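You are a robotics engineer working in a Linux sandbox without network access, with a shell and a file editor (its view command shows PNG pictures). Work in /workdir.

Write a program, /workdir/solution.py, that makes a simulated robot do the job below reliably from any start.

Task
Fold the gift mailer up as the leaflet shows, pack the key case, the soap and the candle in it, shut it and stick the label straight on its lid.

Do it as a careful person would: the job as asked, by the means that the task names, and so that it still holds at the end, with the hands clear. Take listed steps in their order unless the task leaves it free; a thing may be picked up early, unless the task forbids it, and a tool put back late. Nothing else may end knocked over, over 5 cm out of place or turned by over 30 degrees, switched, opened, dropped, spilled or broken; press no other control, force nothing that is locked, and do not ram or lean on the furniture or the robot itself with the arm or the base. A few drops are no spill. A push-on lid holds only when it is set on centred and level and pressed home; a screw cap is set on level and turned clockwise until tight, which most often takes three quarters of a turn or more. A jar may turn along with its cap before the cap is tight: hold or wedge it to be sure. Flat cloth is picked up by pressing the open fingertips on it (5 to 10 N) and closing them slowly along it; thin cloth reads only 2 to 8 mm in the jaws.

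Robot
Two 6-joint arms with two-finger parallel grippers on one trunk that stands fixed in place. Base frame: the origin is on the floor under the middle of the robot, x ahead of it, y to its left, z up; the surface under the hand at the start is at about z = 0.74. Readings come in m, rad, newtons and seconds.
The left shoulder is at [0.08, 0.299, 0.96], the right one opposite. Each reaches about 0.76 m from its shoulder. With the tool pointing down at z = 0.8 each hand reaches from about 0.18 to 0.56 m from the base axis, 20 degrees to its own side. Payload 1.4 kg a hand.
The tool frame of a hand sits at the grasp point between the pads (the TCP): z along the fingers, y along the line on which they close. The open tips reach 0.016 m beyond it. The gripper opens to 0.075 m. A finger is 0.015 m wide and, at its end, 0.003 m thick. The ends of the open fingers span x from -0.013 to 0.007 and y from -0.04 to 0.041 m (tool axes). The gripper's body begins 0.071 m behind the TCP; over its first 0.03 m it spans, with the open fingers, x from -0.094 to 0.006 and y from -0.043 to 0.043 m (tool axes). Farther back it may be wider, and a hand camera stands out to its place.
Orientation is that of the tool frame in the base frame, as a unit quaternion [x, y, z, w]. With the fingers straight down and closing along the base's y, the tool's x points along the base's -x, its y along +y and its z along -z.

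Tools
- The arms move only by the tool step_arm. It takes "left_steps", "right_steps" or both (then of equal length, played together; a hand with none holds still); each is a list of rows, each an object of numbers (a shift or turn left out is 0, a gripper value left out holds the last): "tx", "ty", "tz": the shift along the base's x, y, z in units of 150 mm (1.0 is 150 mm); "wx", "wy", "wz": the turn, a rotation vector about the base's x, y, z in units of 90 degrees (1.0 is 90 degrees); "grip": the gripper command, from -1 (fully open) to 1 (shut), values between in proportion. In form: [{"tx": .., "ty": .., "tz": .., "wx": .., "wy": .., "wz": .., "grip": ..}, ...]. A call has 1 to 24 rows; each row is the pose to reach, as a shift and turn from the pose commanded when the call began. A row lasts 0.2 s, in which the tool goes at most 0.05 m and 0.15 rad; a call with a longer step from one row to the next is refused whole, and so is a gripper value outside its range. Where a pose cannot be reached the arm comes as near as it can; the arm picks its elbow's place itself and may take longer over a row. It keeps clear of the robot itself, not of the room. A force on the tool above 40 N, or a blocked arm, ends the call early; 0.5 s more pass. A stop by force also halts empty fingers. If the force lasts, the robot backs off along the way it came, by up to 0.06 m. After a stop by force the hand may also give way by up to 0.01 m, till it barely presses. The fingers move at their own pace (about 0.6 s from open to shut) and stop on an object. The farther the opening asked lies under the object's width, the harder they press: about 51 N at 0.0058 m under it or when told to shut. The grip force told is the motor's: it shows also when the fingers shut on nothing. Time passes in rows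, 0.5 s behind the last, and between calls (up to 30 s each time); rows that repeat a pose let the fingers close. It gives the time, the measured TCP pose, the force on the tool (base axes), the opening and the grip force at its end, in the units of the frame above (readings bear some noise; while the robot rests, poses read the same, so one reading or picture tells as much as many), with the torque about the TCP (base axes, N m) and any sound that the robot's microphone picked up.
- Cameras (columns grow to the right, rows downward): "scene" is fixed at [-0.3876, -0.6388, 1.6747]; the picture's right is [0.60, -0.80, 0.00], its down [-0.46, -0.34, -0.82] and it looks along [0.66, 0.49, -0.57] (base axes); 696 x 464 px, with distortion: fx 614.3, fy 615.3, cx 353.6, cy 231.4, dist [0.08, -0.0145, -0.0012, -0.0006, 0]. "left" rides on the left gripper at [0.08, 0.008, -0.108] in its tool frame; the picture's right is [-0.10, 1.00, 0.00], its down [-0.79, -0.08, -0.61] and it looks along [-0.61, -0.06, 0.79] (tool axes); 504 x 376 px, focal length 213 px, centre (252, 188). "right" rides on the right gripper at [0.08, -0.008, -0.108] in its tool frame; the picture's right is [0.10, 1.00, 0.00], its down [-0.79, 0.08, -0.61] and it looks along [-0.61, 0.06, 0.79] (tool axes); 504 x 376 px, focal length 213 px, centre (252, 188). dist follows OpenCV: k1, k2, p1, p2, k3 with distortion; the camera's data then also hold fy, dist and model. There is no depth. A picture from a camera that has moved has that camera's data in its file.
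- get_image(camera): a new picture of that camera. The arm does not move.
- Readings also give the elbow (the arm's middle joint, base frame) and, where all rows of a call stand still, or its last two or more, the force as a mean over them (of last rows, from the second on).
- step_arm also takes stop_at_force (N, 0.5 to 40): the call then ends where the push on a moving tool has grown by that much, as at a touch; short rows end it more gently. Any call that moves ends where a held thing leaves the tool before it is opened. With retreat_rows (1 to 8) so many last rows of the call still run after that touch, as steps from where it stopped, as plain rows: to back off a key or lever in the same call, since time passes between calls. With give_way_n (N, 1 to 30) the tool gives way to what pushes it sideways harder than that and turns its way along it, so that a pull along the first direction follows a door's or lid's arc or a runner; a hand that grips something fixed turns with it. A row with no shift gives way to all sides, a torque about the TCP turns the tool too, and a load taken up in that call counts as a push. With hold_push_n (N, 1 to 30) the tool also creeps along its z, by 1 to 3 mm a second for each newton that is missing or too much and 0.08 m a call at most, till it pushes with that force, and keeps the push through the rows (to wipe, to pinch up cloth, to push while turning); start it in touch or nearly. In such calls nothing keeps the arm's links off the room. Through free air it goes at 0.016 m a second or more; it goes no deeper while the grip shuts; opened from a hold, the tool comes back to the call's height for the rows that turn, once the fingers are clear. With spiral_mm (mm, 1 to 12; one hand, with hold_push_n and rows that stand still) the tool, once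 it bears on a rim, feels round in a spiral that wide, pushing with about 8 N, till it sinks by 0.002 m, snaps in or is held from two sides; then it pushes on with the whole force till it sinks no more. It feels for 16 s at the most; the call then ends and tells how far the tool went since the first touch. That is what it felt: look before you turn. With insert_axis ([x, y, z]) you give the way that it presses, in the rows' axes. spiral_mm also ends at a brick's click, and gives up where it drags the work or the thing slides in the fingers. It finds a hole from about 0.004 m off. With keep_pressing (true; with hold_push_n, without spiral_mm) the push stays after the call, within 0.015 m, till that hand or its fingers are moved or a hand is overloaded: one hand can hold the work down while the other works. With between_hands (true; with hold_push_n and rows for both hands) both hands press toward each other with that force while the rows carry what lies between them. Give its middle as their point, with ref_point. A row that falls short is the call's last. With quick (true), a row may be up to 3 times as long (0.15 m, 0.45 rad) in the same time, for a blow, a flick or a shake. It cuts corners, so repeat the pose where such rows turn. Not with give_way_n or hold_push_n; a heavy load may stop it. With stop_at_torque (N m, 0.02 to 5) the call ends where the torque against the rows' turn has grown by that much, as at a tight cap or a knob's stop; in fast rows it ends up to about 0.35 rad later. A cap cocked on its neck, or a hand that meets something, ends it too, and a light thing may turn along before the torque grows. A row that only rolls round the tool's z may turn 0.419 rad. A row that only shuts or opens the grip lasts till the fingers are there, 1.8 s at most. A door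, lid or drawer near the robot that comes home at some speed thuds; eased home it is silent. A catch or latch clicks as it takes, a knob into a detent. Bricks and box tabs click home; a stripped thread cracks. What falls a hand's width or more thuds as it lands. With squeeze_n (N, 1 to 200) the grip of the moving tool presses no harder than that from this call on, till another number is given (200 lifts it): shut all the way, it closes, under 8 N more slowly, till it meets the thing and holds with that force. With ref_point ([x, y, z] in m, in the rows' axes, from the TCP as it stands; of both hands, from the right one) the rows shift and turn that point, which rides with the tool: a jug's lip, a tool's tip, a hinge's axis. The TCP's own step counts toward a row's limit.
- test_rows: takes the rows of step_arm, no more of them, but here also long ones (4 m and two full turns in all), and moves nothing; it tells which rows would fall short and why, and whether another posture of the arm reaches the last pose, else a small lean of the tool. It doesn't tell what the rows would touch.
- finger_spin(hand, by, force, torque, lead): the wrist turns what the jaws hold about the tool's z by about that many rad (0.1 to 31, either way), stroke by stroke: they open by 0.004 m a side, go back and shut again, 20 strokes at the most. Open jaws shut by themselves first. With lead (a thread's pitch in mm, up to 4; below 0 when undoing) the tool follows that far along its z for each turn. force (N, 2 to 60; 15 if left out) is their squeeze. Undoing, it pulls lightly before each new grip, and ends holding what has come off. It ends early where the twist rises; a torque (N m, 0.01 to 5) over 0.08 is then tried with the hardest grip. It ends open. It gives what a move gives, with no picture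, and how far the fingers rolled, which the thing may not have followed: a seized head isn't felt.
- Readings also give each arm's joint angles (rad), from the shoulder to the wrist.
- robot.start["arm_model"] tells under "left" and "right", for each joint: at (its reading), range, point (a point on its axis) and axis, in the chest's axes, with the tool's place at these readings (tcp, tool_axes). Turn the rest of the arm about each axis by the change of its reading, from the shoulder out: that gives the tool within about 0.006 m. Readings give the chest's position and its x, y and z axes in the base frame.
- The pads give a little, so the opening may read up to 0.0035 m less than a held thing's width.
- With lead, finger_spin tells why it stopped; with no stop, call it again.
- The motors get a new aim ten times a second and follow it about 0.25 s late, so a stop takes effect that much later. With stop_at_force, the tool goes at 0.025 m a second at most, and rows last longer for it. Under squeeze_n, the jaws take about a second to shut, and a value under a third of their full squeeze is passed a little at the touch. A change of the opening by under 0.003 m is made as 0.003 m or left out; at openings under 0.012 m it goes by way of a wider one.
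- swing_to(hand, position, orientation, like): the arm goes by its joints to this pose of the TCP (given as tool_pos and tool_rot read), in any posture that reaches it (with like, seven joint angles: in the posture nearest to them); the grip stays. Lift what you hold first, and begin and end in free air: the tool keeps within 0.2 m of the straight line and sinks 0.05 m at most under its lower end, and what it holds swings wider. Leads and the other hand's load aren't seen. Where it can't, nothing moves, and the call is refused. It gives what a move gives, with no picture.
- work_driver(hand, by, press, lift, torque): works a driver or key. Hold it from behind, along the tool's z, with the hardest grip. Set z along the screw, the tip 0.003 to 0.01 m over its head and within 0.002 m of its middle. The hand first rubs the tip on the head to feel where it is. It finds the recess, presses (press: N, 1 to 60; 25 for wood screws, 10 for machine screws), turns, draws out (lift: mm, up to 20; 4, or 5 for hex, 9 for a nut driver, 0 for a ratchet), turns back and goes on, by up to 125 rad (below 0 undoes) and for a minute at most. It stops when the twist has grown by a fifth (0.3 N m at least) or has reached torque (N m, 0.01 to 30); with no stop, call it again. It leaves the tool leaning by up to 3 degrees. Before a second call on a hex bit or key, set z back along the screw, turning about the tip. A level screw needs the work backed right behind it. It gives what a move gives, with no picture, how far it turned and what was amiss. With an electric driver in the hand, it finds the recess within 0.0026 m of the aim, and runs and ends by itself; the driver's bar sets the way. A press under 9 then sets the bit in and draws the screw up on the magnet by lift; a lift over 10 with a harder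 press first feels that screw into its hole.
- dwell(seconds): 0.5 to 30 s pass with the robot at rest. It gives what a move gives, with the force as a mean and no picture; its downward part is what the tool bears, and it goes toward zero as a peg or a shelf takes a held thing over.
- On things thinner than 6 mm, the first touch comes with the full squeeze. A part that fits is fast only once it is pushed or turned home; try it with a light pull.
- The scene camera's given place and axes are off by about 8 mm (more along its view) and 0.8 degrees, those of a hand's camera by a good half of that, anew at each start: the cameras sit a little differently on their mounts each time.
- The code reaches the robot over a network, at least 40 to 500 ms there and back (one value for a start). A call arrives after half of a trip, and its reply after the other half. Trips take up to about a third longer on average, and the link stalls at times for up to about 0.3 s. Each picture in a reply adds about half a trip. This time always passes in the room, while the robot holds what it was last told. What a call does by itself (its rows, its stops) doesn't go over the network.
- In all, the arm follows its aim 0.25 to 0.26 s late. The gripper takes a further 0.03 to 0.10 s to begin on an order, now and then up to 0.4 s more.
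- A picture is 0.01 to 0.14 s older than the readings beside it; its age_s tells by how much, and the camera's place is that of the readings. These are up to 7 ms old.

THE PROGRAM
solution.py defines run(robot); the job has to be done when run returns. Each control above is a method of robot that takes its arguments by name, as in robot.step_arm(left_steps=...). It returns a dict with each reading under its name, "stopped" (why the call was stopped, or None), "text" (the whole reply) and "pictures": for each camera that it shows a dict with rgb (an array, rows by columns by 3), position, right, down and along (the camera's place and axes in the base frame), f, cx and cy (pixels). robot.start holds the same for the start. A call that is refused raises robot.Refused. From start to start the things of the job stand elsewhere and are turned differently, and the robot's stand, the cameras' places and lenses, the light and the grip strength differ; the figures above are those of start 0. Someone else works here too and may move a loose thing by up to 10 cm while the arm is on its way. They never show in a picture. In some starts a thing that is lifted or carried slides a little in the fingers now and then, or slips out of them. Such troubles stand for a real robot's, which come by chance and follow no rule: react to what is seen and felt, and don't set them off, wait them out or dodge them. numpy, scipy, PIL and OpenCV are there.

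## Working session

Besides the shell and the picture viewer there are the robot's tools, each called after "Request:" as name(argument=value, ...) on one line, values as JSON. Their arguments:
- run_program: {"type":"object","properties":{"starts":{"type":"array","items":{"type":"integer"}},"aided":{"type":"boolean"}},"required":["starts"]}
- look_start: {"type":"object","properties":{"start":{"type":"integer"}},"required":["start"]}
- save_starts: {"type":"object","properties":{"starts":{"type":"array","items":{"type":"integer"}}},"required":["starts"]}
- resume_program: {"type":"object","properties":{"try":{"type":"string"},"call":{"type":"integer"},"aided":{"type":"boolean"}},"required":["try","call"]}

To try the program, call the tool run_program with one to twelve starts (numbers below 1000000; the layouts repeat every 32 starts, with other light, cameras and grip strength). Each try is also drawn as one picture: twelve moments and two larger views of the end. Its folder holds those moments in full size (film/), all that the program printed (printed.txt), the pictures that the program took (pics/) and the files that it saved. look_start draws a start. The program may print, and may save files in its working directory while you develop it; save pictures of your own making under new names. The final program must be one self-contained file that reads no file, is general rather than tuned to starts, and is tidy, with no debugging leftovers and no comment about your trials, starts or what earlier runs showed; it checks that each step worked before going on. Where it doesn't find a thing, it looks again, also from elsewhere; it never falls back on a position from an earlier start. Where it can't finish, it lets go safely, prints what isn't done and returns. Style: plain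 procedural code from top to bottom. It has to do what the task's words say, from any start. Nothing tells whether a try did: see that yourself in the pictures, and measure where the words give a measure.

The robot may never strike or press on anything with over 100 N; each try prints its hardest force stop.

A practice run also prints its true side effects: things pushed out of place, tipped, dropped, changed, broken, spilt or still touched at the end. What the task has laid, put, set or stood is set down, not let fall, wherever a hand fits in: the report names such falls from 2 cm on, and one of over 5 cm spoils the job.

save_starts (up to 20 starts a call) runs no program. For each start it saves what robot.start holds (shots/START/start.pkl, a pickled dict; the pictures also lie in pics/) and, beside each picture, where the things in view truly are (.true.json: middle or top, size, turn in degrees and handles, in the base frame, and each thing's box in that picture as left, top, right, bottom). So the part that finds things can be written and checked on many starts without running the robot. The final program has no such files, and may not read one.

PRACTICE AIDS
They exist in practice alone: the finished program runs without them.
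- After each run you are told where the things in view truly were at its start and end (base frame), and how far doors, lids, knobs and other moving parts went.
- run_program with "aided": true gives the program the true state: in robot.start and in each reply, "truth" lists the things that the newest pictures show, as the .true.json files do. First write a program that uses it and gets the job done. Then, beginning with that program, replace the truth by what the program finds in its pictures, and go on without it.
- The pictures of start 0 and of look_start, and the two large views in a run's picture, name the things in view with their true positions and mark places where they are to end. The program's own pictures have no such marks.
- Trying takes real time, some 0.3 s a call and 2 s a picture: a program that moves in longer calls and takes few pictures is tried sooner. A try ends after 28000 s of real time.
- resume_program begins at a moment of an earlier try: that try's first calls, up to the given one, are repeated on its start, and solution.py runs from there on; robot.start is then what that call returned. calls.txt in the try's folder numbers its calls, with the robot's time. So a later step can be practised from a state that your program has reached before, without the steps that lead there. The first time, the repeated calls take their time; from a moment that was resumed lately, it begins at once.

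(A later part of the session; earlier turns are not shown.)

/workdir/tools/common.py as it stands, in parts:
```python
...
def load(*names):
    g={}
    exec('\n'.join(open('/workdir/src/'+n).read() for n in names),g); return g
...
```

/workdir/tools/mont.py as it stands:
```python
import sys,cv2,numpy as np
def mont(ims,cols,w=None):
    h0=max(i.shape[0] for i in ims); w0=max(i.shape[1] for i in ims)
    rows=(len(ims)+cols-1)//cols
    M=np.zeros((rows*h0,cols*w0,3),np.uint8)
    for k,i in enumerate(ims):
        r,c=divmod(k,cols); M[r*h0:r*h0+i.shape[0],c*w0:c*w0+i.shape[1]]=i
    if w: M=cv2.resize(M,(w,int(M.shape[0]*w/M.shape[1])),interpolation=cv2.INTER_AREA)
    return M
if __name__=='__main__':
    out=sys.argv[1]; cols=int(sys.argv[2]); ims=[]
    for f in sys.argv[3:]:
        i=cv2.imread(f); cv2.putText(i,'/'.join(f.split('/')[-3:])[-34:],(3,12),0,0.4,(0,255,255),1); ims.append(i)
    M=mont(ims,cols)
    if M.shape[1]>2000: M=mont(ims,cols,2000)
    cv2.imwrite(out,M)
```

```bash
cd /workdir; cat src/f.py src/g.py src/dev.py src/p.py; cat tools/ck.py tools/m.sh tools/tr.py
```

```text
# ---------------------------------------------------------------- shutting

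def standing_lid():
    """The mailer's frame, tipped with the lid so that the lid stands upright in it."""
    return panel("lid") @ inv(panel_poses({"back": 90})["lid"])


def wing_jaws(s, L, x, y, gap):
    """The hand beside the lid, with the tip of its front finger at x, y."""
    return L @ hand(s, (x, y, 120), 180, -55, 0, (1, -gap / 2 - 1, 16)), gap


def fold_wing(s):
    """Push a wing forward and round with the front finger, then pinch it flat on the lid."""
    L = standing_lid()

    def push(deg, r=42):
        sn, cs = sincos(deg)
        return wing_jaws(s, L, 77.5 + r * cs + 4 * sn, 51.5 - r * sn + 4 * cs, 58)
    travel(s, wing_jaws(s, L, 190, 82, 58)[0], jaws=58)
    go(s, wing_jaws(s, L, 120, 82, 58), wing_jaws(s, L, 120, 64, 58))
    go(s, *map(push, range(0, 61, 20)), step=8)
    ang(NAME[s] + " wing", "lid", "back")  #D
    go(s, *map(push, range(80, 131, 25)), step=8)
    ang(NAME[s] + " wing", "lid", "back")  #D
    go(s, wing_jaws(s, L, 48, 43, 10), step=4)
    go(s, wing_jaws(s, L, 48, 48, 0), squeeze_n=25)
    ang(NAME[s] + " wing", "lid", "back"); print(opening(s))  #D


def leave_wing(s):
    L = standing_lid()
    go(s, wing_jaws(s, L, 48, 20, 45), wing_jaws(s, L, 90, 5, 60), wing_jaws(s, L, 150, 20, 60), step=12, squeeze_n=200)
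    expect_bend(NAME[s] + " wing", 100, 5)


def lid_point(lid, tuck, name, flat_y):
    """A place (mm) on the outside of the lid or its flap, half way along them, when they are bent so."""
    return 1000 * apply(panel_poses({"back": bends()["back"], "lid": lid, "tuck": tuck})[name], (0, flat_y / 1000, -0.001))


def shut_lid(s):
    """Bend the flap over with the front finger, take lid and flap between the fingertips and steer the flap in."""
    B, held, lid0 = box(), where(-s), bends()["lid"]

    def vee(lid, tuck=120, wide=0):
        front, pitch = lid_point(lid, tuck, "tuck", 267), max(0, 0.6 * (lid - 30))
        gap = wide + 44 / sincos(lid - pitch)[1]
        return B @ about(front, EX, pitch) @ hand(s, front + (5, 0, 2), 0, 30, 0, (1, gap / 2, 16)), gap

    def press(lid):
        return B @ hand(s, lid_point(lid, 0, "lid", 175) + (5, 0, 2), 0, 30, 0, (1, -38, 16)), 75
    def sw(): ang("back", "lid", "tuck"); brief(s); brief(-s); print(np.round(1000 * B[:3, :3].T @ (tip(aimed(s)) - tip(where(s)))), "%.0f" % opening(s), np.round(untwist(inv(B) @ true_state()[0]) * np.repeat([1000, 57.3], 3))[[1, 2, 3, 5]] if true_state()[0] is not None else "")  #D
    set_jaws(-s, 0, squeeze_n=200)
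    go(s, shifted(aimed(s), 30 * s, 0, 60))
    travel(s, shifted(vee(lid0, 0, 20)[0], 150 * s, 35, 10), jaws=64)
    go(s, shifted(vee(lid0, 0, 20)[0], 0, 35, 0), vee(lid0, 0, 20))
    sw()  #D
    for tuck, yields in ((15, 3), (30, 5), (45, 6), (60, 6), (75, 5), (90, 4), (105, 2), (120, 0)):
        steer({s: vee(lid0 + yields, tuck, 20), -s: (held, 0)})
        sw()  #D
    steer({s: vee(lid0), -s: (held, 0)})
    sw(); picture("scene")  #D
    if DEV["tf"]["tuck"] < 100: return
    leave_wing(-s)
    stop = B @ hand(-s, (35, 53, 25), -90, -8, -50, (6, 0, 16))
    travel(-s, shifted(stop, -110 * s, 25, 50), jaws=0)
    go(-s, shifted(stop, 0, 20, 0), stop)
    sw(); mark("vee")  #D
    for lid in (10, 20, 30, 40, 48, 55, 60):
        steer({s: vee(lid, min(120, 174 - lid))})
        sw()  #D
        if lid in (40, 55): picture("scene")  #D
        if np.linalg.norm(force(s)) > 25: raise Trouble("vee")
    for lid in (62, 72, 82, 92, 97):
        go(s, press(lid), step=5, turn=4)
        sw()  #D
        if np.linalg.norm(force(s)) > 22: break
    wait(5)
    go(s, raised(aimed(s), 60))
    sw()  #D
    go(-s, shifted(stop, 0, 20, 0), shifted(stop, -110 * s, 25, 50))


def shut_box():
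    find_box("scene", RIGHT)
    take_front(LEFT)
    slide(LEFT, on_table(0.36, 0, -90))
    fold_wing(RIGHT)
    let_go(LEFT)
    expect_box(box(), 6, 4)
    expect_bend("lid", bends()["lid"], 4)
    expect_bend("right wing", 172, 1)
    in_jaws(RIGHT, "lid")
    inspect(LEFT)
    tell("pinched")  #D
    fold_wing(LEFT)
    wait(8)
    leave_wing(LEFT)
    mark("wings")  #D
    shut_lid(LEFT)


# ---------------------------------------------------------------- the gifts

GIFT_HEIGHT = 17
# Each gift's half length and half width (mm), the colour of its sides, and the patches on its top.
# A colour is the logarithm of red over green, of green over blue and half that of green, less those of the table.
GIFTS = {"soap": (37.5, 23, (-0.08, 0, -0.1), [(37.5, 23, (-0.09, -0.1, 0.17)), (18, 23, (-0.33, 0.22, -0.07))]),
         "key case": (42.5, 24, (0.75, -0.3, -0.6), [(42.5, 24, (0.65, -0.22, -0.42))]),
         "candle": (27, 27, (0.18, 0.6, -0.3), [(27, 27, (0.1, 0.35, -0.1)), (24, 24, (-0.07, -0.09, 0.2))])}


def colour_map(pic, xs, ys, z):
    """A map of the colours at height z against the table round them, in which the mailer and the robot are left out."""
    r, g, b = np.log(cv2.GaussianBlur(pic["rgb"].astype(np.float32), (0, 0), 0.6) + 4).transpose(2, 0, 1)
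    colours = np.dstack([r - g, g - b, g / 2])
    wood = np.median(colours[(r - b > 0.25) & (r - g > 0.05) & (r - g < 0.4)], 0)
    f = np.dstack([top_view(pic, c, xs, ys, z) for c in (colours - wood).transpose(2, 0, 1)]).astype(np.float32)
    plain = (abs(f[..., :2]) < 0.07).all(2).astype(np.float32)
    light = cv2.blur(np.nan_to_num(f[..., 2]) * plain, (41, 41)) / (cv2.blur(plain, (41, 41)) + 0.02)
    f[..., 2] = np.clip(f[..., 2] - light, -0.6, 0.25)
    keep = (f[..., 0] + f[..., 1] > -0.35) & (top_view(pic, pic["teal"], xs, ys, z) < 0.22)
    return np.where(keep[..., None], np.clip(f, -0.6, 0.8), 0)


def gift_template(name, yaw, side):
    """The looks and the shape of a gift in a map of 2 mm cells, where its foot shows shifted by side (mm)."""
    length, width, side_colour, patches = GIFTS[name]
    xy = np.dstack(np.mgrid[-70:71:2, -70:71:2])

    def cover(a, b, shift=0):
        u, v = np.abs((xy - shift) @ rot(EZ, yaw)[:2, :2]).transpose(2, 0, 1)
        return np.clip(0.5 + (a - np.hypot(u, v) if length == width else np.minimum(a - u, b - v)) / 2.5, 0, 1)
    shape = np.max([cover(length, width, t * side) for t in (0, 0.33, 0.67, 1)], 0)
    image = shape[..., None] * side_colour
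    for a, b, colour in patches:
        image += cover(a, b)[..., None] * (colour - image)
    return image.astype(np.float32), shape.astype(np.float32)


def see_gift(pic, name, centre, span, floor=0):
    """The pose of a gift that lies within span of centre, floor mm above the table, or None."""
    z, eye, yaws = TABLE + (floor + GIFT_HEIGHT) / 1000, camera(pic)[:3, 3], np.arange(0, 180, 12)
    for span in (span, 0.012):
        steps = 0.002 * np.arange(-35 - int(span / 0.002), 36 + int(span / 0.002))
        f, scores = colour_map(pic, centre[0] + steps, centre[1] + steps, z), []
        for yaw in yaws[:1] if name == "candle" else yaws:
            image, shape = gift_template(name, yaw, (eye[:2] - centre) * GIFT_HEIGHT / (eye[2] - z))
            counts = shape if floor else cv2.dilate(shape, np.ones((7, 7)))
            gain = 2 * cv2.matchTemplate(f, image, cv2.TM_CCORR) - cv2.matchTemplate((f * f).sum(2), counts, cv2.TM_CCORR)
            scores.append(gain / (image * image).sum())
        k, i, j = np.unravel_index(np.argmax(scores), np.shape(scores))
        centre, yaw, yaws = centre + steps[[i + 35, j + 35]], yaws[k], yaws[k] + np.arange(-10, 11, 2)
    pic["score"] = np.max(scores)  #D
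    return raised(on_table(*centre, yaw), floor) if np.max(scores) > 0.45 else None


def find_gift(name):
    """Look for a gift on the left half of the table, from more and more places."""
    for view in (None, (0.42, 0.33, 5), (0.53, 0.33, 25), (0.31, 0.33, 0), (0.39, 0.5, 10), (0.5, 0.47, 25)):
        if view:
            travel(LEFT, pointing((*view[:2], 0.97), 0, view[2], 0), jaws=75)
        for source in (LEFT, "scene")[:1 if view else 2]:
            G = see_gift(picture(source), name, np.array([0.46, 0.3]), 0.28)
            if G is not None and (abs((inv(box()) @ G)[:2, 3]) > (0.09, 0.055)).any():
                state["gifts"][name] = G
                return
    raise Trouble(f"the {name} is not to be seen")


def gift_grip(name):
    """The most upright grip across a gift that the left arm can reach."""
    G, options = state["gifts"][name], []
    others = [T[:3, 3] for other, T in state["gifts"].items() if other != name and T is not None]
    for turn in range(0, 360, 15 if name == "candle" else 180):
        for lean, skew, shift in ((15, 0, 0), (25, 0, 0), (35, 0, 0), (42, 0, 0), (42, 12, 10), (42, -12, 10), (42, 25, 15), (42, -25, 15)):
            T = G @ about((0, 0, 0), EZ, turn) @ hand(RIGHT, (shift * (name != "candle"), 0, 6), skew, lean)
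            if min(slack(LEFT, T), slack(LEFT, raised(T, 70))) > 0.15:
                room = min([0.07] + [np.linalg.norm(p - finger) for p in others for finger in apply(T, [(0, y, 0.016) for y in (-0.04, 0.04)])])
                options.append((lean + abs(skew) + 5 * abs(inverse(LEFT, T)[5]) - 1000 * room, T, lean, shift * (name != "candle")))
    if not options:
        raise Trouble(f"the {name} is out of reach")
    _, T, lean, shift = min(options, key=lambda option: option[0])
    return T, hand(RIGHT, (shift, 0, 6), 0, lean)


def holds_gift(name):
    return -6 < opening(LEFT) - 2 * GIFTS[name][1] < 6


def pick_gift(name):
    """Take a gift off the table.  Gives the hand's pose in the gift's frame."""
    for _ in range(6):
        if state["gifts"].get(name) is None:
            find_gift(name)
        above = raised(gift_grip(name)[0], 70)
        travel(LEFT, raised(above, 30) if slack(LEFT, raised(above, 30)) > 0.1 else above, above, jaws=75)
        state["gifts"][name] = see_gift(picture(LEFT), name, state["gifts"][name][:2, 3], 0.12)
        if state["gifts"][name] is None:
            continue
        T, grip = gift_grip(name)
        far, wide = distance(raised(T, 70), above)
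        if far > 0.025 or wide > 0.6:
            continue
        go(LEFT, raised(T, 40), raised(T, 4), step=20)
        settle(LEFT, T)
        set_jaws(LEFT, 0, squeeze_n=30)
        print(name, "grip", opening(LEFT)); gt(name)  #D
        if holds_gift(name):
            go(LEFT, raised(T, 20), raised(T, 70), step=15)
            if holds_gift(name):
                return grip
        set_jaws(LEFT, 75)
        go(LEFT, raised(T, 70))
    raise Trouble(f"the {name} could not be picked up")


def set_gift_down(name, T):
    """Lower the gift until it bears on something, and let go.  False if it was lost on the way."""
    held = holds_gift(name)
    if held:
        go(LEFT, raised(T, 5), step=12)
        settle(LEFT, raised(T, 4))
        feel_down(LEFT, 12)
        gt(name); brief(LEFT)  #D
        held = holds_gift(name)
        set_jaws(LEFT, opening(LEFT) + 5, squeeze_n=200)
        go(LEFT, raised(T, 22), raised(T, 26), (raised(T, 50), 30), raised(T, 100), step=12)
        gt(name); print()  #D
    return held


def pack(name, floor):
    """Lay a gift in the middle of the mailer, on what lies there already up to the height floor (mm)."""
    for _ in range(4):
        grip = pick_gift(name)

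        def at(x, y, z):
            return box() @ offset(x, y, z) @ about((0, 0, 0), EZ, 180) @ pose([-tip(grip)[0], 0, 0]) @ grip
        find_box("scene", RIGHT)
        tell("over")  #D
        travel(LEFT, at(-190, 170, 190), at(-150, 0, 190))
        go(LEFT, at(-70, -10, 140), at(0, -5, 110))
        settle(LEFT, at(0, 0, 90))
        laid = set_gift_down(name, at(0, 0, floor))
        go(LEFT, (at(-20, -10, 130), 60))
        pic = picture(LEFT)
        inside_now = see_gift(pic, name, box()[:2, 3], 0.05, floor)
        print("packed", name, pic["score"], inside_now is not None and 1000 * (inv(box()) @ inside_now)[:2, 3]); tell()  #D
        go(LEFT, at(-70, -10, 150), at(-150, 0, 190), at(-190, 170, 190))
        state["gifts"][name] = None
        if laid or inside_now is not None:
            return
    raise Trouble(f"the {name} is not in the mailer")


def pack_gifts():
    """The mailer is turned along the left arm for this, so that its open lid is clear of the wrist."""
    slide(LEFT, on_table(0.42, 0, -42))
    let_go(LEFT)
    travel(LEFT, parked(LEFT))
    for level, name in enumerate(GIFTS):
        pack(name, 3 + level * GIFT_HEIGHT)

# ---- development only
import pickle, copy, base64, zlib, time as _time
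LOG = []; DEV = {"tf": {}, "D": np.eye(4), "n0": 0}
np.set_printoptions(precision=1, suppress=True, linewidth=200)
TN = {"base": "", "front": " front wall", "back": " back wall", "lid": " lid", "tuck": " tuck flap"}
TC = {"base": (0, 0), "front": (0, -86), "back": (0, 86), "lid": (0, 170.3), "tuck": (0, 251)}
for _n, _s in (("left", -1), ("right", 1)):
    for _a, _b, _c in (("back ear", "back ear", (107.6, 84.6)), ("front ear", "front ear", (107.6, -84.6)), ("inner", "inner wall", (197.85, 0)), ("wing", "lid wing", (102.2, 170)), ("outer", "outer wall", (122.9, 0)), ("top", "wall top", (160.9, 0))):
        TN[_n + " " + _a] = f" {_n} {_b}"; TC[_n + " " + _a] = (_c[0] * _s, _c[1])
def snap(): return copy.deepcopy(({k: v for k, v in state.items() if k not in ("robot", "now")}, belief, DEV))
class Spy:
    def __init__(self, robot): self.r = robot; self.start = robot.start; self.Refused = robot.Refused
    def __getattr__(self, name):
        def call(**k):
            r = getattr(self.r, name)(**k); LOG.append([name, dict(r), k.get("camera"), None])
            if r.get("stopped"): print("STOP", calls(), r["stopped"][:60])
            if "heard" in r["text"]: print("HEARD", calls(), r.get("heard"))
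            if r.get("truth"): DEV["truth"] = r["truth"]; true_state()
            return r
        return call
def calls(): return DEV["n0"] + len(LOG)
_fit_box = fit_box
def fit_box(pic, start=None):
    before = snap(); share = _fit_box(pic, start)
    if LOG: LOG[-1][3] = (pic.get("fit"), share, before, pic.get("q"))
    if not share: print("NOFIT", calls())
    return share
MARKS = {}
def mark(name):
    wait(0.5); MARKS[name] = (calls(), snap()); print("MARK", name, calls())
def save(): pickle.dump((LOG, MARKS, DEV["n0"]), open("log.pkl", "wb"))
def restore(robot):
    n, (st, b, d) = pickle.loads(zlib.decompress(base64.b64decode(SAVED)))
    state.update(st, robot=Spy(robot), now=robot.start); belief.update(b); DEV.update(d, n0=n)
def true_state():
    t = {k["name"]: k for k in DEV.get("truth", [])}; F = DEV["tf"]; seen = []
    for n in TN:
        k = t.get("gift mailer" + TN[n])
        if k and "now" in k: F[n] = k["now"]
        if k and (n == "base" or PANELS[n][0] in seen): seen.append(n)
    DEV["fresh"] = [n for n in TN if "gift mailer" + TN[n] in t]
    if len(seen) < 3: return None, F
    P = panel_poses(F)
    A = np.array([apply(P[n], [TC[n][0] / 1000, TC[n][1] / 1000, 0.0013]) for n in seen]); B = np.array([t["gift mailer" + TN[n]]["centre"] for n in seen])
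    R = Rotation.align_vectors(B - B.mean(0), A - A.mean(0))[0].as_matrix()
    return DEV["D"] @ pose(B.mean(0) - R @ A.mean(0), R), F
def ab(n): return "".join(w[0] for w in n.split()) if " " in n else n[:2]
def tell(tag="", est=True):
    B, F = true_state(); b = bends()
    d = "?" if B is None else "%.0f %.0f %.0f|%.0f %.0f %.0f" % (*(untwist(inv(box()) @ B) * np.repeat([1000, 57.3], 3)),)
    print(tag, "[%s]" % d, " ".join("%s=%.0f%s" % (ab(n), v, "/%.0f" % b[n] if est and abs(b[n] - v) > 3 else "") for n, v in F.items() if n in DEV["fresh"] and (abs(v) > 2.5 or abs(b[n]) > 4)))
def ang(*names):
    true_state(); print("<" + " ".join("%.0f" % DEV["tf"].get(n, 0) + "?" * (n not in DEV["fresh"]) for n in names) + ">", end=" ")
def brief(s, point=(1, 0, 16)):
    p = apply(inv(box()) @ where(s), np.array(point) * [1, s, 1] / 1000) * 1000
    print("(%.0f %.0f %.0f|%.0f %.0f %.0f)" % (*p, *(box()[:3, :3] @ force(s))), end=" ")
def align():
    DEV["D"] = np.eye(4); B = true_state()[0]
    if B is not None: DEV["D"] = on_table(box()[0, 3], box()[1, 3], yaw_of(box())) @ inv(on_table(B[0, 3], B[1, 3], yaw_of(B)))
def gt(name):
    k = {k["name"]: k for k in DEV.get("truth", [])}.get(name)
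    if k is None: print("{?}", end=" "); return
    c = apply(DEV["D"], k["centre"]); B = true_state()[0]; t = c - tip(where(LEFT))
    print("{tip %.0f %.0f %.0f z%.0f tilt %s" % (*(1000 * t), 1000 * (c[2] - TABLE), k.get("tilt")), "" if B is None or np.linalg.norm(c - B[:3, 3]) > .1 else "box %.0f %.0f %.0f" % (*(1000 * apply(inv(B), c)[:2]), wrap(k["yaw"] - yaw_of(B), 180)), end="} ")
def run(robot):
  try:
    restore(robot)
    shut_lid(LEFT); wait(2); tell("shut"); picture("scene"); mark("shut")
  finally: save()
import sys,pickle,base64,zlib,glob
run=glob.glob(f'/workdir/runs/{sys.argv[1]}*')[0];L,M,_=pickle.load(open(run+'/log.pkl','rb'))
open('/workdir/src/saved.py','w').write('SAVED = %r\n'%base64.b64encode(zlib.compress(pickle.dumps(M[sys.argv[2]]))).decode());print(run.split('/')[-1],'call',M[sys.argv[2]][0])
#!/bin/bash
# montage of the last run's pictures: m.sh cols scale [idx...]
cd /workdir; r=$(ls runs | tail -1); c=$1; s=$2; shift 2; python3 tools/pics.py $r $c $s - "$@"
# tr.py RUN mark from to panel... : true panel centres and tips in the frame of the box believed at that mark
import sys; sys.path.insert(0,'/workdir/tools')
from common import *
g=load('a.py','b.py','c.py','d.py','dev.py');np.set_printoptions(precision=0);globals().update({k:v for k,v in g.items() if not k.startswith('__')})
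L,M,n0=pickle.load(open(glob.glob(f'/workdir/runs/{sys.argv[1]}*')[0]+'/log.pkl','rb'))
st,b,d=M[sys.argv[2]][1];belief.update(b);B=box();by={ab(n) if n!='base' else 'B':n for n in TN};by['lid']='lid';by['li']='left inner'
for i in range(int(sys.argv[3]),int(sys.argv[4])+1):
    r=L[i-1-n0][1];state['now']=r;t={k['name']:k for k in r.get('truth',[])};o=''
    for a in sys.argv[5:]:
        k=t.get('gift mailer'+TN[by[a]]) if a in by else next((v for n,v in t.items() if n.startswith(a)),None)
        o+=f' {a}:'+(str(1000*apply(inv(B)@d['D'],k['centre']))+str(k.get('now','')) if k else '?')
    print(i,L[i-1-n0][0][:4],o,*[f"{NAME[s][0].upper()}{1000*apply(inv(B),tip(where(s)))}" for s in NAME if NAME[s]+'_tool_pos' in r])
```

```bash
cd /workdir; ls runs/050_start0 runs/050_start0/pics | head -60; python3 - <<'E'
import json
t=json.load(open('shots/9/pics/000_scene.true.json'))
for k in (t if isinstance(t,list) else t.get('things',t)):
    if 'mailer' not in k['name']: print(k)
E
cat tools/common.py; cat tools/pics.py
```

```text
runs/050_start0:
calls.txt
film
film.png
log.pkl
pics
printed.txt
solution.py

runs/050_start0/pics:
000_left.json
000_left.png
000_right.json
000_right.png
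000_scene.json
000_scene.png
002_scene.json
002_scene.png
004_left.json
004_left.png
007_left.json
007_left.png
009_left.json
009_left.png
013_right.json
013_right.png
016_right.json
016_right.png
018_right.json
018_right.png
023_left.json
023_left.png
024_right.json
024_right.png
027_left.json
027_left.png
028_right.json
028_right.png
030_right.json
030_right.png
{'name': 'key case', 'centre': [0.653, 0.314, 0.748], 'size': [0.085, 0.048, 0.017], 'yaw': 112.0, 'tilt': 0, 'foot_top_z': [0.74, 0.757], 'box': [343, 124, 372, 146]}
{'name': 'soap', 'centre': [0.425, 0.365, 0.748], 'size': [0.075, 0.046, 0.017], 'yaw': 13.0, 'tilt': 0, 'foot_top_z': [0.74, 0.757], 'box': [273, 136, 300, 158]}
{'name': 'candle', 'centre': [0.485, 0.252, 0.749], 'size': [0.054, 0.054, 0.018], 'yaw': -59.0, 'tilt': 0, 'foot_top_z': [0.74, 0.758], 'box': [309, 157, 327, 173]}
{'name': 'label', 'centre': [0.29, -0.354, 0.815], 'size': [0.06, 0.09, 0.0], 'yaw': -105.0, 'tilt': 0, 'foot_top_z': [0.814, 0.816], 'box': [327, 355, 367, 389]}
{'name': 'label feeder', 'centre': [0.327, -0.364, 0.777], 'size': [0.12, 0.118, 0.075], 'yaw': -105.0, 'tilt': 0, 'foot_top_z': [0.74, 0.815], 'box': [337, 344, 379, 407]}
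import sys,pickle,json,glob,os
sys.path.insert(0,'/workdir/tools')
from mont import mont
def load(*names):
    g={}
    exec('\n'.join(open('/workdir/src/'+n).read() for n in names),g); return g
import numpy as np
np.set_printoptions(precision=2,suppress=True,linewidth=170)
CEN={'':(0,0),' inside':(0,4),' back wall':(0,86),' front wall':(0,-86),' lid':(0,170.3),' tuck flap':(0,251)}
for s,n in((-1,' left'),(1,' right')):
    CEN.update({n+' back ear':(107.6*s,84.6),n+' front ear':(107.6*s,-84.6),n+' inner wall':(197.85*s,0),n+' lid wing':(102.2*s,170),n+' outer wall':(122.9*s,0),n+' wall top':(160.9*s,0)})
def true_flat(things):
    A=[];B=[]
    for t in things:
        k=t['name'][11:]
        if t['name'].startswith('gift mailer') and k in CEN: A.append(np.array(CEN[k])/1000);B.append(t.get('centre',t.get('top'))[:2])
    A=np.array(A);B=np.array(B);a=A-A.mean(0);b=B-B.mean(0)
    y=np.arctan2((a[:,0]*b[:,1]-a[:,1]*b[:,0]).sum(),(a*b).sum())
    R=np.array([[np.cos(y),-np.sin(y),0],[np.sin(y),np.cos(y),0],[0,0,1]]);M=np.eye(4);M[:3,:3]=R;M[:2,3]=B.mean(0)-R[:2,:2]@A.mean(0);M[2,3]=0.74
    return M
def start_truth(s): return json.load(open(f'/workdir/shots/{s}/pics/000_scene.true.json'))['things']
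import cv2
def scatter(x,y,c=None,w=270,h=140,line=False,title=''):
    im=np.full((h,w,3),255,'u1');x=np.array(x,float);y=np.array(y,float)
    x0,x1,y0,y1=x.min(),x.max()+1e-9,y.min(),y.max()+1e-9
    X=lambda v:int(40+(v-x0)/(x1-x0)*(w-48));Y=lambda v:int(h-16-(v-y0)/(y1-y0)*(h-24))
    if x0<0<x1: cv2.line(im,(X(0),0),(X(0),h),(200,200,200))
    if y0<0<y1: cv2.line(im,(0,Y(0)),(w,Y(0)),(200,200,200))
    col={'r':(0,0,255),'b':(255,0,0),'g':(0,160,0),'k':(0,0,0)}
    for i in range(len(x)): cv2.circle(im,(X(x[i]),Y(y[i])),2,col[c[i]] if c else (0,0,0),-1)
    for t,p in((f'{y1:.2f}',(0,12)),(f'{y0:.2f}',(0,h-16)),(f'{x0:.2f}',(36,h-3)),(f'{x1:.2f}',(w-40,h-3)),(title,(w//2-30,h-3))): cv2.putText(im,t,p,0,0.35,(0,0,0))
    cv2.rectangle(im,(0,0),(w-1,h-1),(128,128,128));return im
import sys,pickle,cv2,glob
sys.path.insert(0,'/workdir/tools')
from mont import mont
# usage: pics.py RUN cols scale [crop x0,y0,x1,y1|-] idx...   (idx into the run's pictures, or cN = call number; none = all)
L,M,n0=pickle.load(open(glob.glob(f'/workdir/runs/{sys.argv[1]}*')[0]+'/log.pkl','rb'));cols=int(sys.argv[2]);sc=float(sys.argv[3]);crop=sys.argv[4]
ims=[];by={}
for i,e in enumerate(L):
    if e[0]=='get_image':
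        im=cv2.convertScaleAbs(e[1]['pictures'][e[2]]['rgb'][...,::-1],alpha=1.3).copy();x0=y0=0
        if crop!='-': x0,y0,x1,y1=map(int,crop.split(','));im=im[y0:y1,x0:x1]
        elif e[2]=='scene' and len([k for k in L if k[2] in('left','right')]): x0,y0=96,44;im=im[44:420,96:600]
        im=cv2.resize(im,None,fx=sc,fy=sc,interpolation=cv2.INTER_CUBIC if sc>1 else cv2.INTER_AREA)
        if e[3] and e[3][0]:
            for p,f,fr in zip(*e[3][0][:3]): cv2.circle(im,(int((p[0]-x0+.5)*8*sc-4),int((p[1]-y0+.5)*8*sc-4)),6,(0,255,0) if f else (0,0,255) if fr else (255,0,255),-1,cv2.LINE_AA,3)
        cv2.putText(im,f'{len(ims)}:{n0+i+1} {e[2][0]}'+(' %.2f'%e[3][1] if e[3] else ''),(3,12),0,0.45,(0,255,255),1);by['c%d'%(n0+i+1)]=im;ims.append(im)
print(len(ims),'pictures')
if sys.argv[5:]: ims=[by[k] if k[0]=='c' else ims[int(k)] for k in sys.argv[5:]]
cv2.imwrite('/workdir/tmp/m.png',mont(ims,cols))
```

```bash
cd /workdir; python3 - <<'E'
import sys,cv2
sys.path.insert(0,'tools')
from mont import mont
ims=[cv2.imread(f'runs/050_start{s}/pics/028_right.png') for s in range(4)]
cv2.imwrite('tmp/m.png',mont(ims,2))
ims=[]
for s in (0,1,2,3,9,12):
    import json
    t={k['name']:k for k in json.load(open(f'shots/{s}/pics/000_scene.true.json'))['things']}
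    im=cv2.imread(f'shots/{s}/pics/000_scene.png')
    if 'label' not in t: print(s,'no label');continue
    b=t['label']['box'];cx,cy=(b[0]+b[2])//2,(b[1]+b[3])//2
    im=cv2.copyMakeBorder(im,60,60,60,60,0)[cy:cy+120,cx:cx+120]
    ims.append(cv2.resize(im,None,fx=3,fy=3,interpolation=cv2.INTER_CUBIC))
cv2.imwrite('tmp/m2.png',mont(ims,3))
E
```

```text
(no output)
```

View /workdir/tmp/m.png

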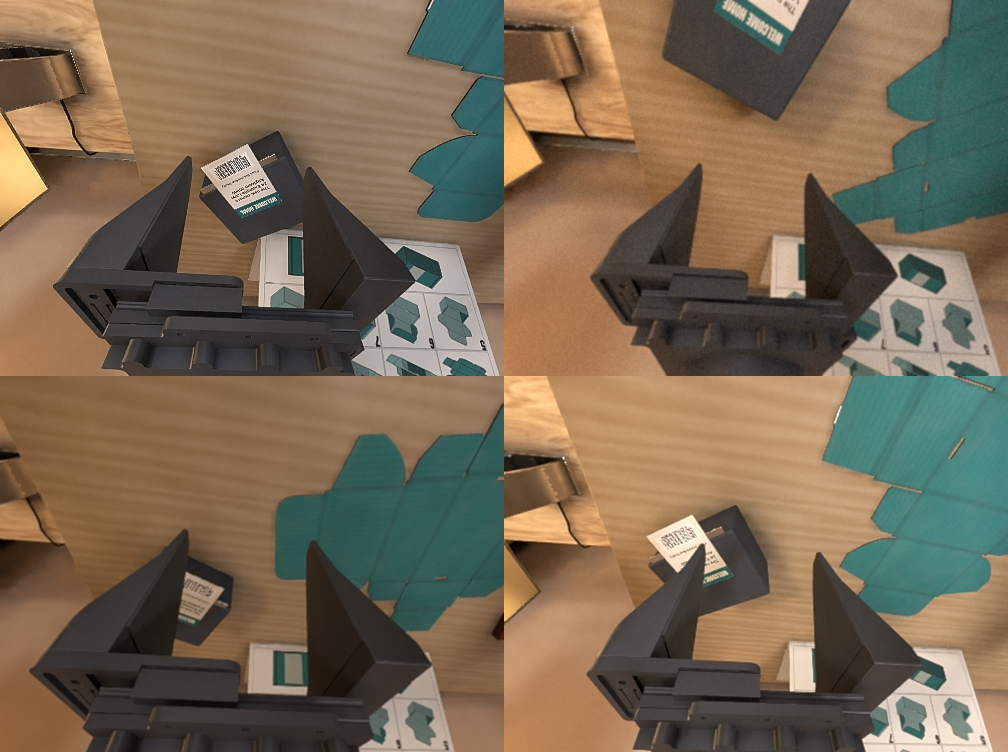

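View /workdir/tmp/m2.png

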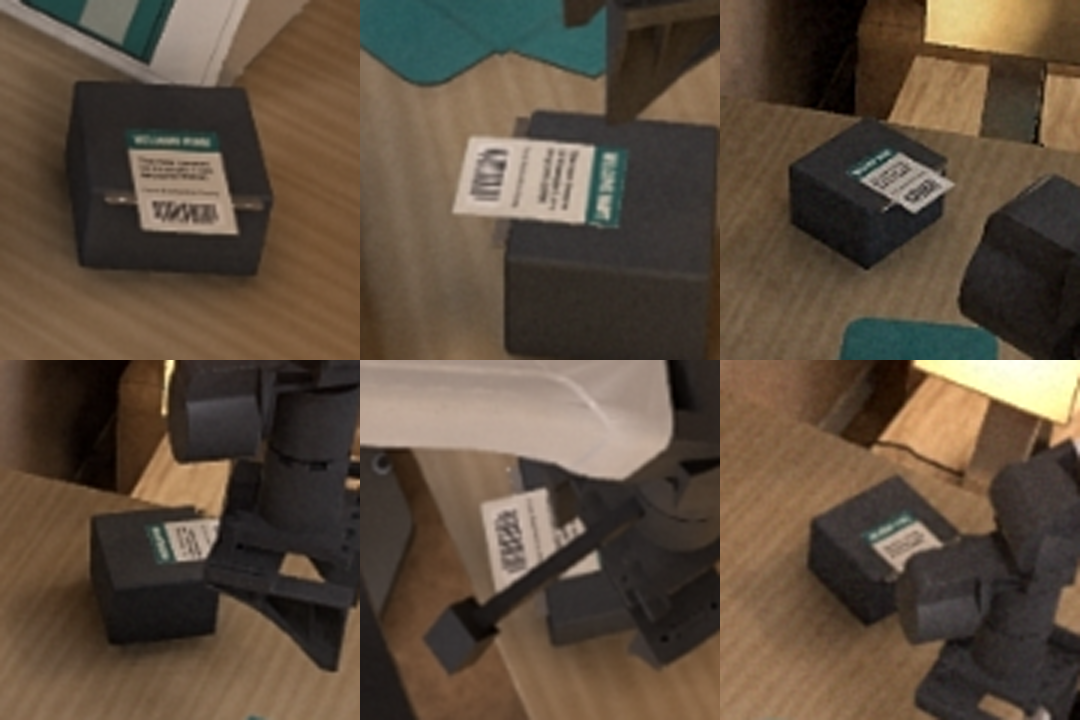

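```bash
cd /workdir; python3 - <<'E'
import sys,cv2,pickle,numpy as np
im=cv2.imread('runs/050_start0/pics/030_right.png');cv2.imwrite('tmp/m.png',cv2.resize(im,None,fx=2,fy=2,interpolation=cv2.INTER_CUBIC))
TH=pickle.load(open('tmp/TH.pkl','rb'))
print(type(TH), list(TH)[:3] if isinstance(TH,dict) else len(TH))
for s in range(32):
    t=TH[s]
    t=t if isinstance(t,dict) else {k['name']:k for k in t}
    L=t.get('label');F=t.get('label feeder')
    if L: 
        c=np.array(L['centre'][:2]);y=np.radians(L['yaw']);d=np.array([-np.sin(y),np.cos(y)])
        e=c-0.045*d
        print(s,L['centre'],L['yaw'],'end',e.round(3),'r=%.2f'%np.hypot(e[0]-.06,e[1]+.3),'az=%.0f dir=%.0f'%(np.degrees(np.arctan2(e[1]+.3,e[0]-.06)),np.degrees(np.arctan2(d[1],d[0]))),F and F['centre'][:2])
    else: print(s,'none',F and (F['centre'],F['yaw']))
E
```

```text
<class 'dict'> [0, 1, 2]
0 [0.5, -0.338, 0.815] -56.0 end [ 0.463 -0.363] r=0.41 az=-9 dir=34 None
1 [0.293, -0.325, 0.815] -112.0 end [ 0.251 -0.308] r=0.19 az=-2 dir=-22 [0.328, -0.34]
2 [0.562, -0.402, 0.815] -117.0 end [ 0.522 -0.382] r=0.47 az=-10 dir=-27 [0.595, -0.42]
3 [0.491, -0.403, 0.815] -60.0 end [ 0.452 -0.426] r=0.41 az=-18 dir=30 None
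4 [0.498, -0.233, 0.815] -118.0 end [ 0.458 -0.212] r=0.41 az=12 dir=-28 [0.531, -0.251]
5 [0.502, -0.415, 0.815] -96.0 end [ 0.457 -0.41 ] r=0.41 az=-16 dir=-6 None
6 [0.284, -0.25, 0.815] -116.0 end [ 0.244 -0.23 ] r=0.20 az=21 dir=-26 [0.318, -0.267]
7 [0.389, -0.262, 0.815] -114.0 end [ 0.348 -0.244] r=0.29 az=11 dir=-24 [0.424, -0.278]
8 [0.429, -0.271, 0.815] -112.0 end [ 0.387 -0.254] r=0.33 az=8 dir=-22 None
9 [0.29, -0.354, 0.815] -105.0 end [ 0.247 -0.342] r=0.19 az=-13 dir=-15 [0.327, -0.364]
10 [0.453, -0.392, 0.815] -102.0 end [ 0.409 -0.383] r=0.36 az=-13 dir=-12 None
11 [0.56, -0.335, 0.815] -123.0 end [ 0.522 -0.31 ] r=0.46 az=-1 dir=-33 None
12 [0.511, -0.317, 0.815] -113.0 end [ 0.47  -0.299] r=0.41 az=0 dir=-23 None
13 [0.397, -0.33, 0.815] -115.0 end [ 0.356 -0.311] r=0.30 az=-2 dir=-25 [0.432, -0.346]
14 [0.491, -0.334, 0.815] -66.0 end [ 0.45  -0.352] r=0.39 az=-8 dir=24 None
15 [0.463, -0.249, 0.815] -119.0 end [ 0.424 -0.227] r=0.37 az=11 dir=-29 None
16 [0.383, -0.355, 0.815] -90.0 end [ 0.338 -0.355] r=0.28 az=-11 dir=0 None
17 [0.446, -0.336, 0.815] -95.0 end [ 0.401 -0.332] r=0.34 az=-5 dir=-5 None
18 [0.521, -0.437, 0.815] -88.0 end [ 0.476 -0.439] r=0.44 az=-18 dir=2 [0.558, -0.435]
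19 [0.45, -0.269, 0.815] -59.0 end [ 0.411 -0.292] r=0.35 az=1 dir=31 None
20 [0.383, -0.386, 0.815] -112.0 end [ 0.341 -0.369] r=0.29 az=-14 dir=-22 None
21 [0.471, -0.338, 0.815] -76.0 end [ 0.427 -0.349] r=0.37 az=-8 dir=14 None
22 [0.447, -0.43, 0.815] -99.0 end [ 0.403 -0.423] r=0.36 az=-20 dir=-9 [0.484, -0.436]
23 [0.417, -0.253, 0.815] -74.0 end [ 0.374 -0.265] r=0.32 az=6 dir=16 [0.453, -0.242]
24 [0.369, -0.358, 0.815] -61.0 end [ 0.33 -0.38] r=0.28 az=-16 dir=29 [0.402, -0.339]
25 [0.269, -0.258, 0.815] -89.0 end [ 0.224 -0.259] r=0.17 az=14 dir=1 [0.307, -0.257]
26 [0.463, -0.405, 0.815] -86.0 end [ 0.418 -0.408] r=0.37 az=-17 dir=4 [0.501, -0.402]
27 [0.54, -0.373, 0.815] -94.0 end [ 0.495 -0.37 ] r=0.44 az=-9 dir=-4 [0.577, -0.376]
28 [0.414, -0.324, 0.815] -129.0 end [ 0.379 -0.296] r=0.32 az=1 dir=-39 None
29 [0.469, -0.273, 0.815] -57.0 end [ 0.431 -0.298] r=0.37 az=0 dir=33 [0.501, -0.252]
30 [0.43, -0.409, 0.815] -87.0 end [ 0.385 -0.411] r=0.34 az=-19 dir=3 None
31 [0.539, -0.316, 0.815] -53.0 end [ 0.503 -0.343] r=0.45 az=-6 dir=37 None
```

View /workdir/tmp/m.png

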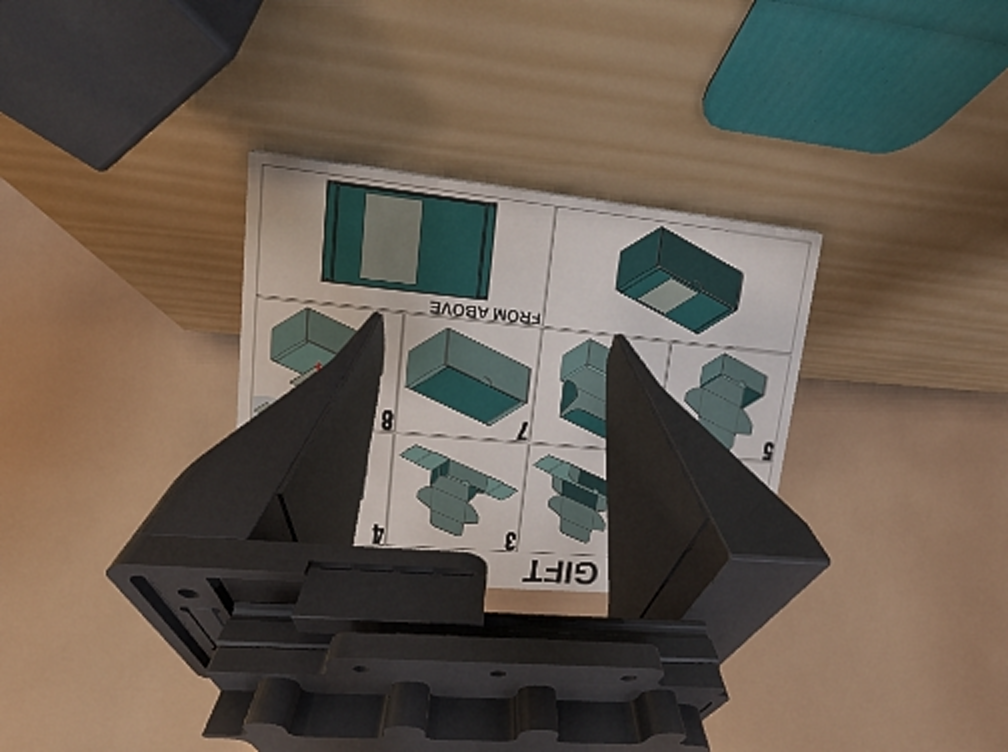

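```bash
cd /workdir; cat tools/body.py; cat tools/dry.py
```

```text
import sys; sys.path.insert(0,'/workdir/tools')
from common import *
from scipy.spatial import ConvexHull, cKDTree
G=load('a.py','b.py','c.py'); globals().update({k:v for k,v in G.items() if not k.startswith('__')}); ik=inverse
def boxp(x,y,z): return np.array([(a,b,c) for a in x for b in y for c in z],float)
def cyl(a,b,r,n=12):
    a,b=np.array(a,float),np.array(b,float);d=(b-a)/np.linalg.norm(b-a);u=np.cross(d,[.3,.5,.8]);u/=np.linalg.norm(u);v=np.cross(d,u)
    return np.array([p+r*(np.cos(t)*u+np.sin(t)*v) for p in(a,b) for t in np.arange(n)*2*np.pi/n])
def hand_parts(opening):
    o=opening*500;P={}
    sec=[(16,-5,6,2.5,2.5),(3.5,-19,7,3,4),(-18,-36,6.5,4,10),(-32,-60,6,5,16),(-42,-94,6,6,19),(-58,-94,6,8,22)]
    for s in(1,-1):
        for i,(a,b) in enumerate(zip(sec,sec[1:])):
            P[f'finger{s}_{i}']=np.array([p for z,x0,x1,t0,t1 in(a,b) for p in((x0,s*o,z),(x1,s*o,z),(x0,s*(o+t0),z),(x1,s*(o+t1),z))])
    P['rail']=boxp((-94,6),(-43,43),(-58,-90));P['motor']=cyl((-44,0,-90),(-44,0,-145),29)
    P['wrist']=cyl((-44,0,-145),(-44,0,-195),30)
    P['stalk']=cyl((-20,0,-120),(85,0,-121),6);P['camera']=boxp((76,100),(-16,16),(-104,-130))
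    return {k:v/1000 for k,v in P.items()}
def arm_parts(hand,T,opening):
    P={k:apply(T,v) for k,v in hand_parts(opening).items()}
    q=ik(hand,T)
    if q is not None:
        _,J,A=forward(hand,q);w=apply(T,[-0.044,0,-0.1663])
        a5=A[4]*-hand;P['j5']=cyl(w+a5*0.03,w+a5*0.09,0.033);P['j4']=cyl(J[3]-A[3]*0.035,J[3]+A[3]*0.035,0.032);P['l4']=cyl(J[3],w+a5*0.05,0.024)
        up=np.cross(J[3]-J[2],A[3]);P['fore']=cyl(J[2]+(J[3]-J[2])*0.2+0.045*up/np.linalg.norm(up),J[3],0.03);P['upper']=cyl(J[1],J[2],0.034)
    return P
def draw(im,p,C,parts,col=(0,255,255),sc=1):
    for v in parts.values():
        if (apply(inv(C),v)[:,2]<0.02).any(): continue
        uv=G['project'](p,C,v)*sc+(sc-1)/2
        cv2.polylines(im,[cv2.convexHull((uv*8).astype(np.int32))],True,col,1,cv2.LINE_AA,3)
def surface(v,step):
    H=ConvexHull(v,qhull_options='QJ');out=[]
    for a,b,c in v[H.simplices]:
        n=int(max(np.linalg.norm(b-a),np.linalg.norm(c-a))/step)+1
        i,j=np.meshgrid(np.arange(n+1),np.arange(n+1));k=i+j<=n
        out.append(a+np.outer(i[k]/n,b-a)+np.outer(j[k]/n,c-a))
    out=np.vstack(out);return out[np.unique(np.round(out/step*1.3).astype(int),axis=0,return_index=True)[1]]
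_c={};TILT=[np.eye(4)]
def cloud(hand,T,opening):
    key=round(opening,3)
    if key not in _c:
        _c[key]={}
        for k,v in hand_parts(opening).items():
            n={'finger1':'f+','finger-1':'f-'}.get(k.split('_')[0],k)
            if k.endswith('_0'): n='tip'+n[1]
            _c[key][n]=np.vstack([_c[key].get(n,np.zeros((0,3))),surface(v,0.0015 if k.endswith('_0') else 0.003 if n[0]=='f' else 0.006)])
    out={k:apply(T,v) for k,v in _c[key].items()}
    for k,v in arm_parts(hand,T,opening).items():
        if k in('j5','j4','l4','fore'):
            a,b=v[:12],v[12:];out[k]=np.vstack([a+(b-a)*t for t in np.linspace(0,1,int(np.linalg.norm(b[0]-a[0])/0.01)+2)]+[a*0.5+a.mean(0)*0.5,b*0.5+b.mean(0)*0.5])
    return out
def poly_dist(xy,poly):
    a=np.array(poly)/1000;d=np.roll(a,-1,0)-a;r=xy[:,None]-a
    t=np.clip((r*d).sum(2)/(d*d).sum(1),0,1);D=np.linalg.norm(r-t[...,None]*d,axis=2).min(1)
    return np.where((d[:,0]*r[...,1]-d[:,1]*r[...,0]>=0).all(1),0,D)
def vs_box(cl,folds,limit=8):
    B=box();out={}
    names=np.concatenate([[k]*len(v) for k,v in cl.items()]);pts=np.vstack(list(cl.values()))
    for n,T in G['panel_poses'](folds).items():
        v=apply(inv(B@T),pts);k=np.abs(v[:,2]-0.0014)<limit/1000+0.002
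        if not k.any(): continue
        d=np.hypot(poly_dist(v[k,:2],G['PANELS'][n][2]),np.maximum(0,np.abs(v[k,2]-0.0014)-0.0013))*1000
        for part in set(names[k][d<limit]): out[f'{part}/{n}']=round(float(d[names[k]==part].min()),0)
    for k,v in cl.items():
        z=(v[:,2].min()-0.74)*1000
        if z<limit and not k.startswith('tip') and not(k[0]=='f' and k[1] in'+-' and z>2): out[k+'/table']=round(z)
    return out
def vs_hand(a,b):
    nb=np.concatenate([[k]*len(v) for k,v in b.items()]);t=cKDTree(np.vstack(list(b.values())));best=(999,'')
    for k,v in a.items():
        d,i=t.query(v,distance_upper_bound=0.08)
        if d.min()*1000<best[0]: best=(round(d.min()*1000),k+'/'+nb[i[d.argmin()]])
    return best
def reach(hand,T):
    q=ik(hand,T)
    if q is None: return 'UNREACH'
    m=np.minimum(q-G['Q_LOW'],G['Q_HIGH']-q);w=apply(T,[-0.044,0,-0.1663])
    return ('' if m.min()>0.12 else f'J{m.argmin()+1}:{m.min():.2f} ')+('' if q[2]>0.45 else f'straight{q[2]:.2f} ')+('' if w[0]>0.215 else f'wrist x={w[0]:.3f}')
def setbox(B): belief['x'][:48]=0; expect_box(B,1,1,False)
def rep(tag,folds,*hs,limit=6):
    cl=[cloud(s,T,o/1000) for s,T,o in hs];out=f'{tag}:'
    for (s,T,o),c in zip(hs,cl): out+=f' {NAME[s][0].upper()}[{reach(s,T)} '+' '.join(f'{k}={d:.0f}' for k,d in sorted(vs_box(c,folds,limit).items()))+']'
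    if len(cl)==2: out+=' gap %s %s'%vs_hand(*cl)
    print(out)
def sk(folds,*hs,views=((0,-89),(-90,0),(180,0)),S=1.1,w=520,h=400,c=None):
    B=box();ims=[];c=B[:3,3]+[0,0,0.1] if c is None else c
    for az,el in views:
        f=np.array([np.cos(np.radians(el))*np.cos(np.radians(az)),np.cos(np.radians(el))*np.sin(np.radians(az)),np.sin(np.radians(el))]);r=unit(np.cross(f,[0,0,1]));d=np.cross(f,r)
        U=lambda v:(np.c_[(v-c)@r,(v-c)@d]*1000*S+[w/2,h/2]);items=[]
        for n,T in panel_poses(folds).items():
            v=apply(B@T,np.c_[np.array(PANELS[n][2])/1000,np.full(len(PANELS[n][2]),0.0014)]);items.append((v,(190,190,90)))
        for s,T,o in hs: items+=[(k,(150,150,255) if s<0 else (150,230,150)) for k in arm_parts(s,T,o/1000).values()]
        im=np.full((h,w,3),255,'u1')
        if el==0: y=int(U(np.array([[0,0,.74]]))[0,1]);cv2.line(im,(0,y),(w,y),(0,120,200))
        for v,col in sorted(items,key=lambda k:-(k[0]@f).mean()):
            H=cv2.convexHull((U(v)*8).astype(np.int32));o=im.copy();cv2.fillPoly(o,[H],col,cv2.LINE_AA,3);im=cv2.addWeighted(o,.6,im,.4,0);cv2.polylines(im,[H],True,(60,60,60),1,cv2.LINE_AA,3)
        ims.append(im)
    return ims
def lowest(s,T,o=0): return min(v[:,2].min() for k,v in arm_parts(s,T,o/1000).items())*1000-740
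import sys; sys.path.insert(0,'/workdir/tools')
import body, numpy as np, inspect, io, contextlib, pickle
from scipy.spatial.transform import Rotation as Rot
g={};exec(compile(open('/workdir/solution.py').read(),'solution.py','exec'),g);S=g['state'];out=[]
import os;BOX=float(os.environ.get('BOX',0));FING=os.environ.get('FING')
def now():
    r={'stopped':None,'text':'','truth':[],'time':0}
    for s,T in S['aim'].items():
        h=g['NAME'][s];r.update({h+'_tool_pos':T[:3,3],h+'_tool_rot':Rot.from_matrix(T[:3,:3]).as_quat(),h+'_opening':max(S['jaws'][s]/1000,0.002),h+'_wrist_force':np.zeros(3)})
    return r
def line(): return [f.lineno for f in inspect.stack() if f.filename=='solution.py' and f.function not in('play','move','go','travel','set_jaws','settle','feel_down')][0]
def play(paths,**o):
    S['heard']+='click'
    for s,p in paths.items():
        sl=[body.slack(s,T) for T,_ in p];k=int(np.argmin(sl))
        if sl[k]<0.08: out.append(f'line {line()} {s} slack {sl[k]:.2f} row {k+1}/{len(p)} {body.reach(s,p[k][0])}')
        for A,B in zip([S['aim'][s]]+[k[0] for k in p],[k[0] for k in p]):
            d,a=g['distance'](A,B)
            if d>0.05 or a>0.15: out.append(f'line {line()} LONG ROW {d:.3f} {a:.2f}');break
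    n=len(next(iter(paths.values())));best=(999,)
    for i in sorted({*range(0,n,3),n-1}):
        T={s:paths[s][i] if s in paths else (S['aim'][s],S['jaws'][s]) for s in(-1,1)}
        if np.linalg.norm(T[-1][0][:3,3]-T[1][0][:3,3])<0.33: best=min(best,body.vs_hand(*[body.cloud(s,g['true_tool'](s,g['inverse'](s,T[s][0])),round(T[s][1]/1000,2)) for s in T]))
    if BOX:
        body.belief.update(g['belief']);hit={}
        for s,p in paths.items():
            for T,o in p[::2]+p[-1:]:
                for k,v in body.vs_box(body.cloud(s,g['true_tool'](s,g['inverse'](s,T)),round(o/1000,2)),g['bends'](),BOX).items():
                    if k[:3]!='tip' and (k[:2] not in('f+','f-') or FING): hit[f'{s}{k}']=min(v,hit.get(f'{s}{k}',99))
        if hit: out.append(f'line {line()} '+' '.join(f'{k}={v:.0f}' for k,v in hit.items()))
    if best[0]<25: out.append(f'line {line()} hands {best}')
    for s,p in paths.items(): S['aim'][s],S['jaws'][s]=p[-1]
    S['now']=now()
class R:
    start=None;Refused=None
    def dwell(s,**k): return now()
    def swing_to(s,**k): return now()
g.update(play=play,Spy=lambda r:r)
g['see_gift']=lambda pic,name,c,span,floor=0:g['on_table'](*{'key case':(.653,.314,112),'soap':(.425,.365,13),'candle':(.485,.252,0)}[name])
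g['holds_gift']=lambda n:True
for n in 'gt picture fit_box fit_blank save look tell ang brief align'.split(): g[n]=lambda *a,**k:{'score':1}
g['find_box']=g['look']=g['fit_box']=g['fit_blank']=lambda *a:True
r0=g['restore']
def restore(robot): r0(robot); S['now']=now()
def begin(robot):
    S['robot']=robot;S['aim']={s:g['parked'](s) for s in(-1,1)};S['now']=now()
def survey(): g['expect_box'](g['on_table'](*map(float,sys.argv[1:4] or (.353,.012,-91))),1,1)
g.update(restore=restore,begin=begin,survey=survey)
g["true_state"]=lambda:(None,{});g["DEV"]["tf"]["tuck"]=120;g["ang"]=lambda *a:g["DEV"]["tf"].update(tuck=120)
try:
    with contextlib.redirect_stdout(io.StringIO()): g['run'](R())
except Exception as e:
    import traceback;out.append('line %s %r'%([f.lineno for f in traceback.extract_tb(e.__traceback__) if f.filename=='solution.py' and f.name not in('play','move','go','travel','command_for','<listcomp>')][-1],e))
src=open('/workdir/solution.py').read().split('\n')
for o in out: print(o,'   |',src[int(o.split()[1])-1].strip()[:90])
print('dry done')
```

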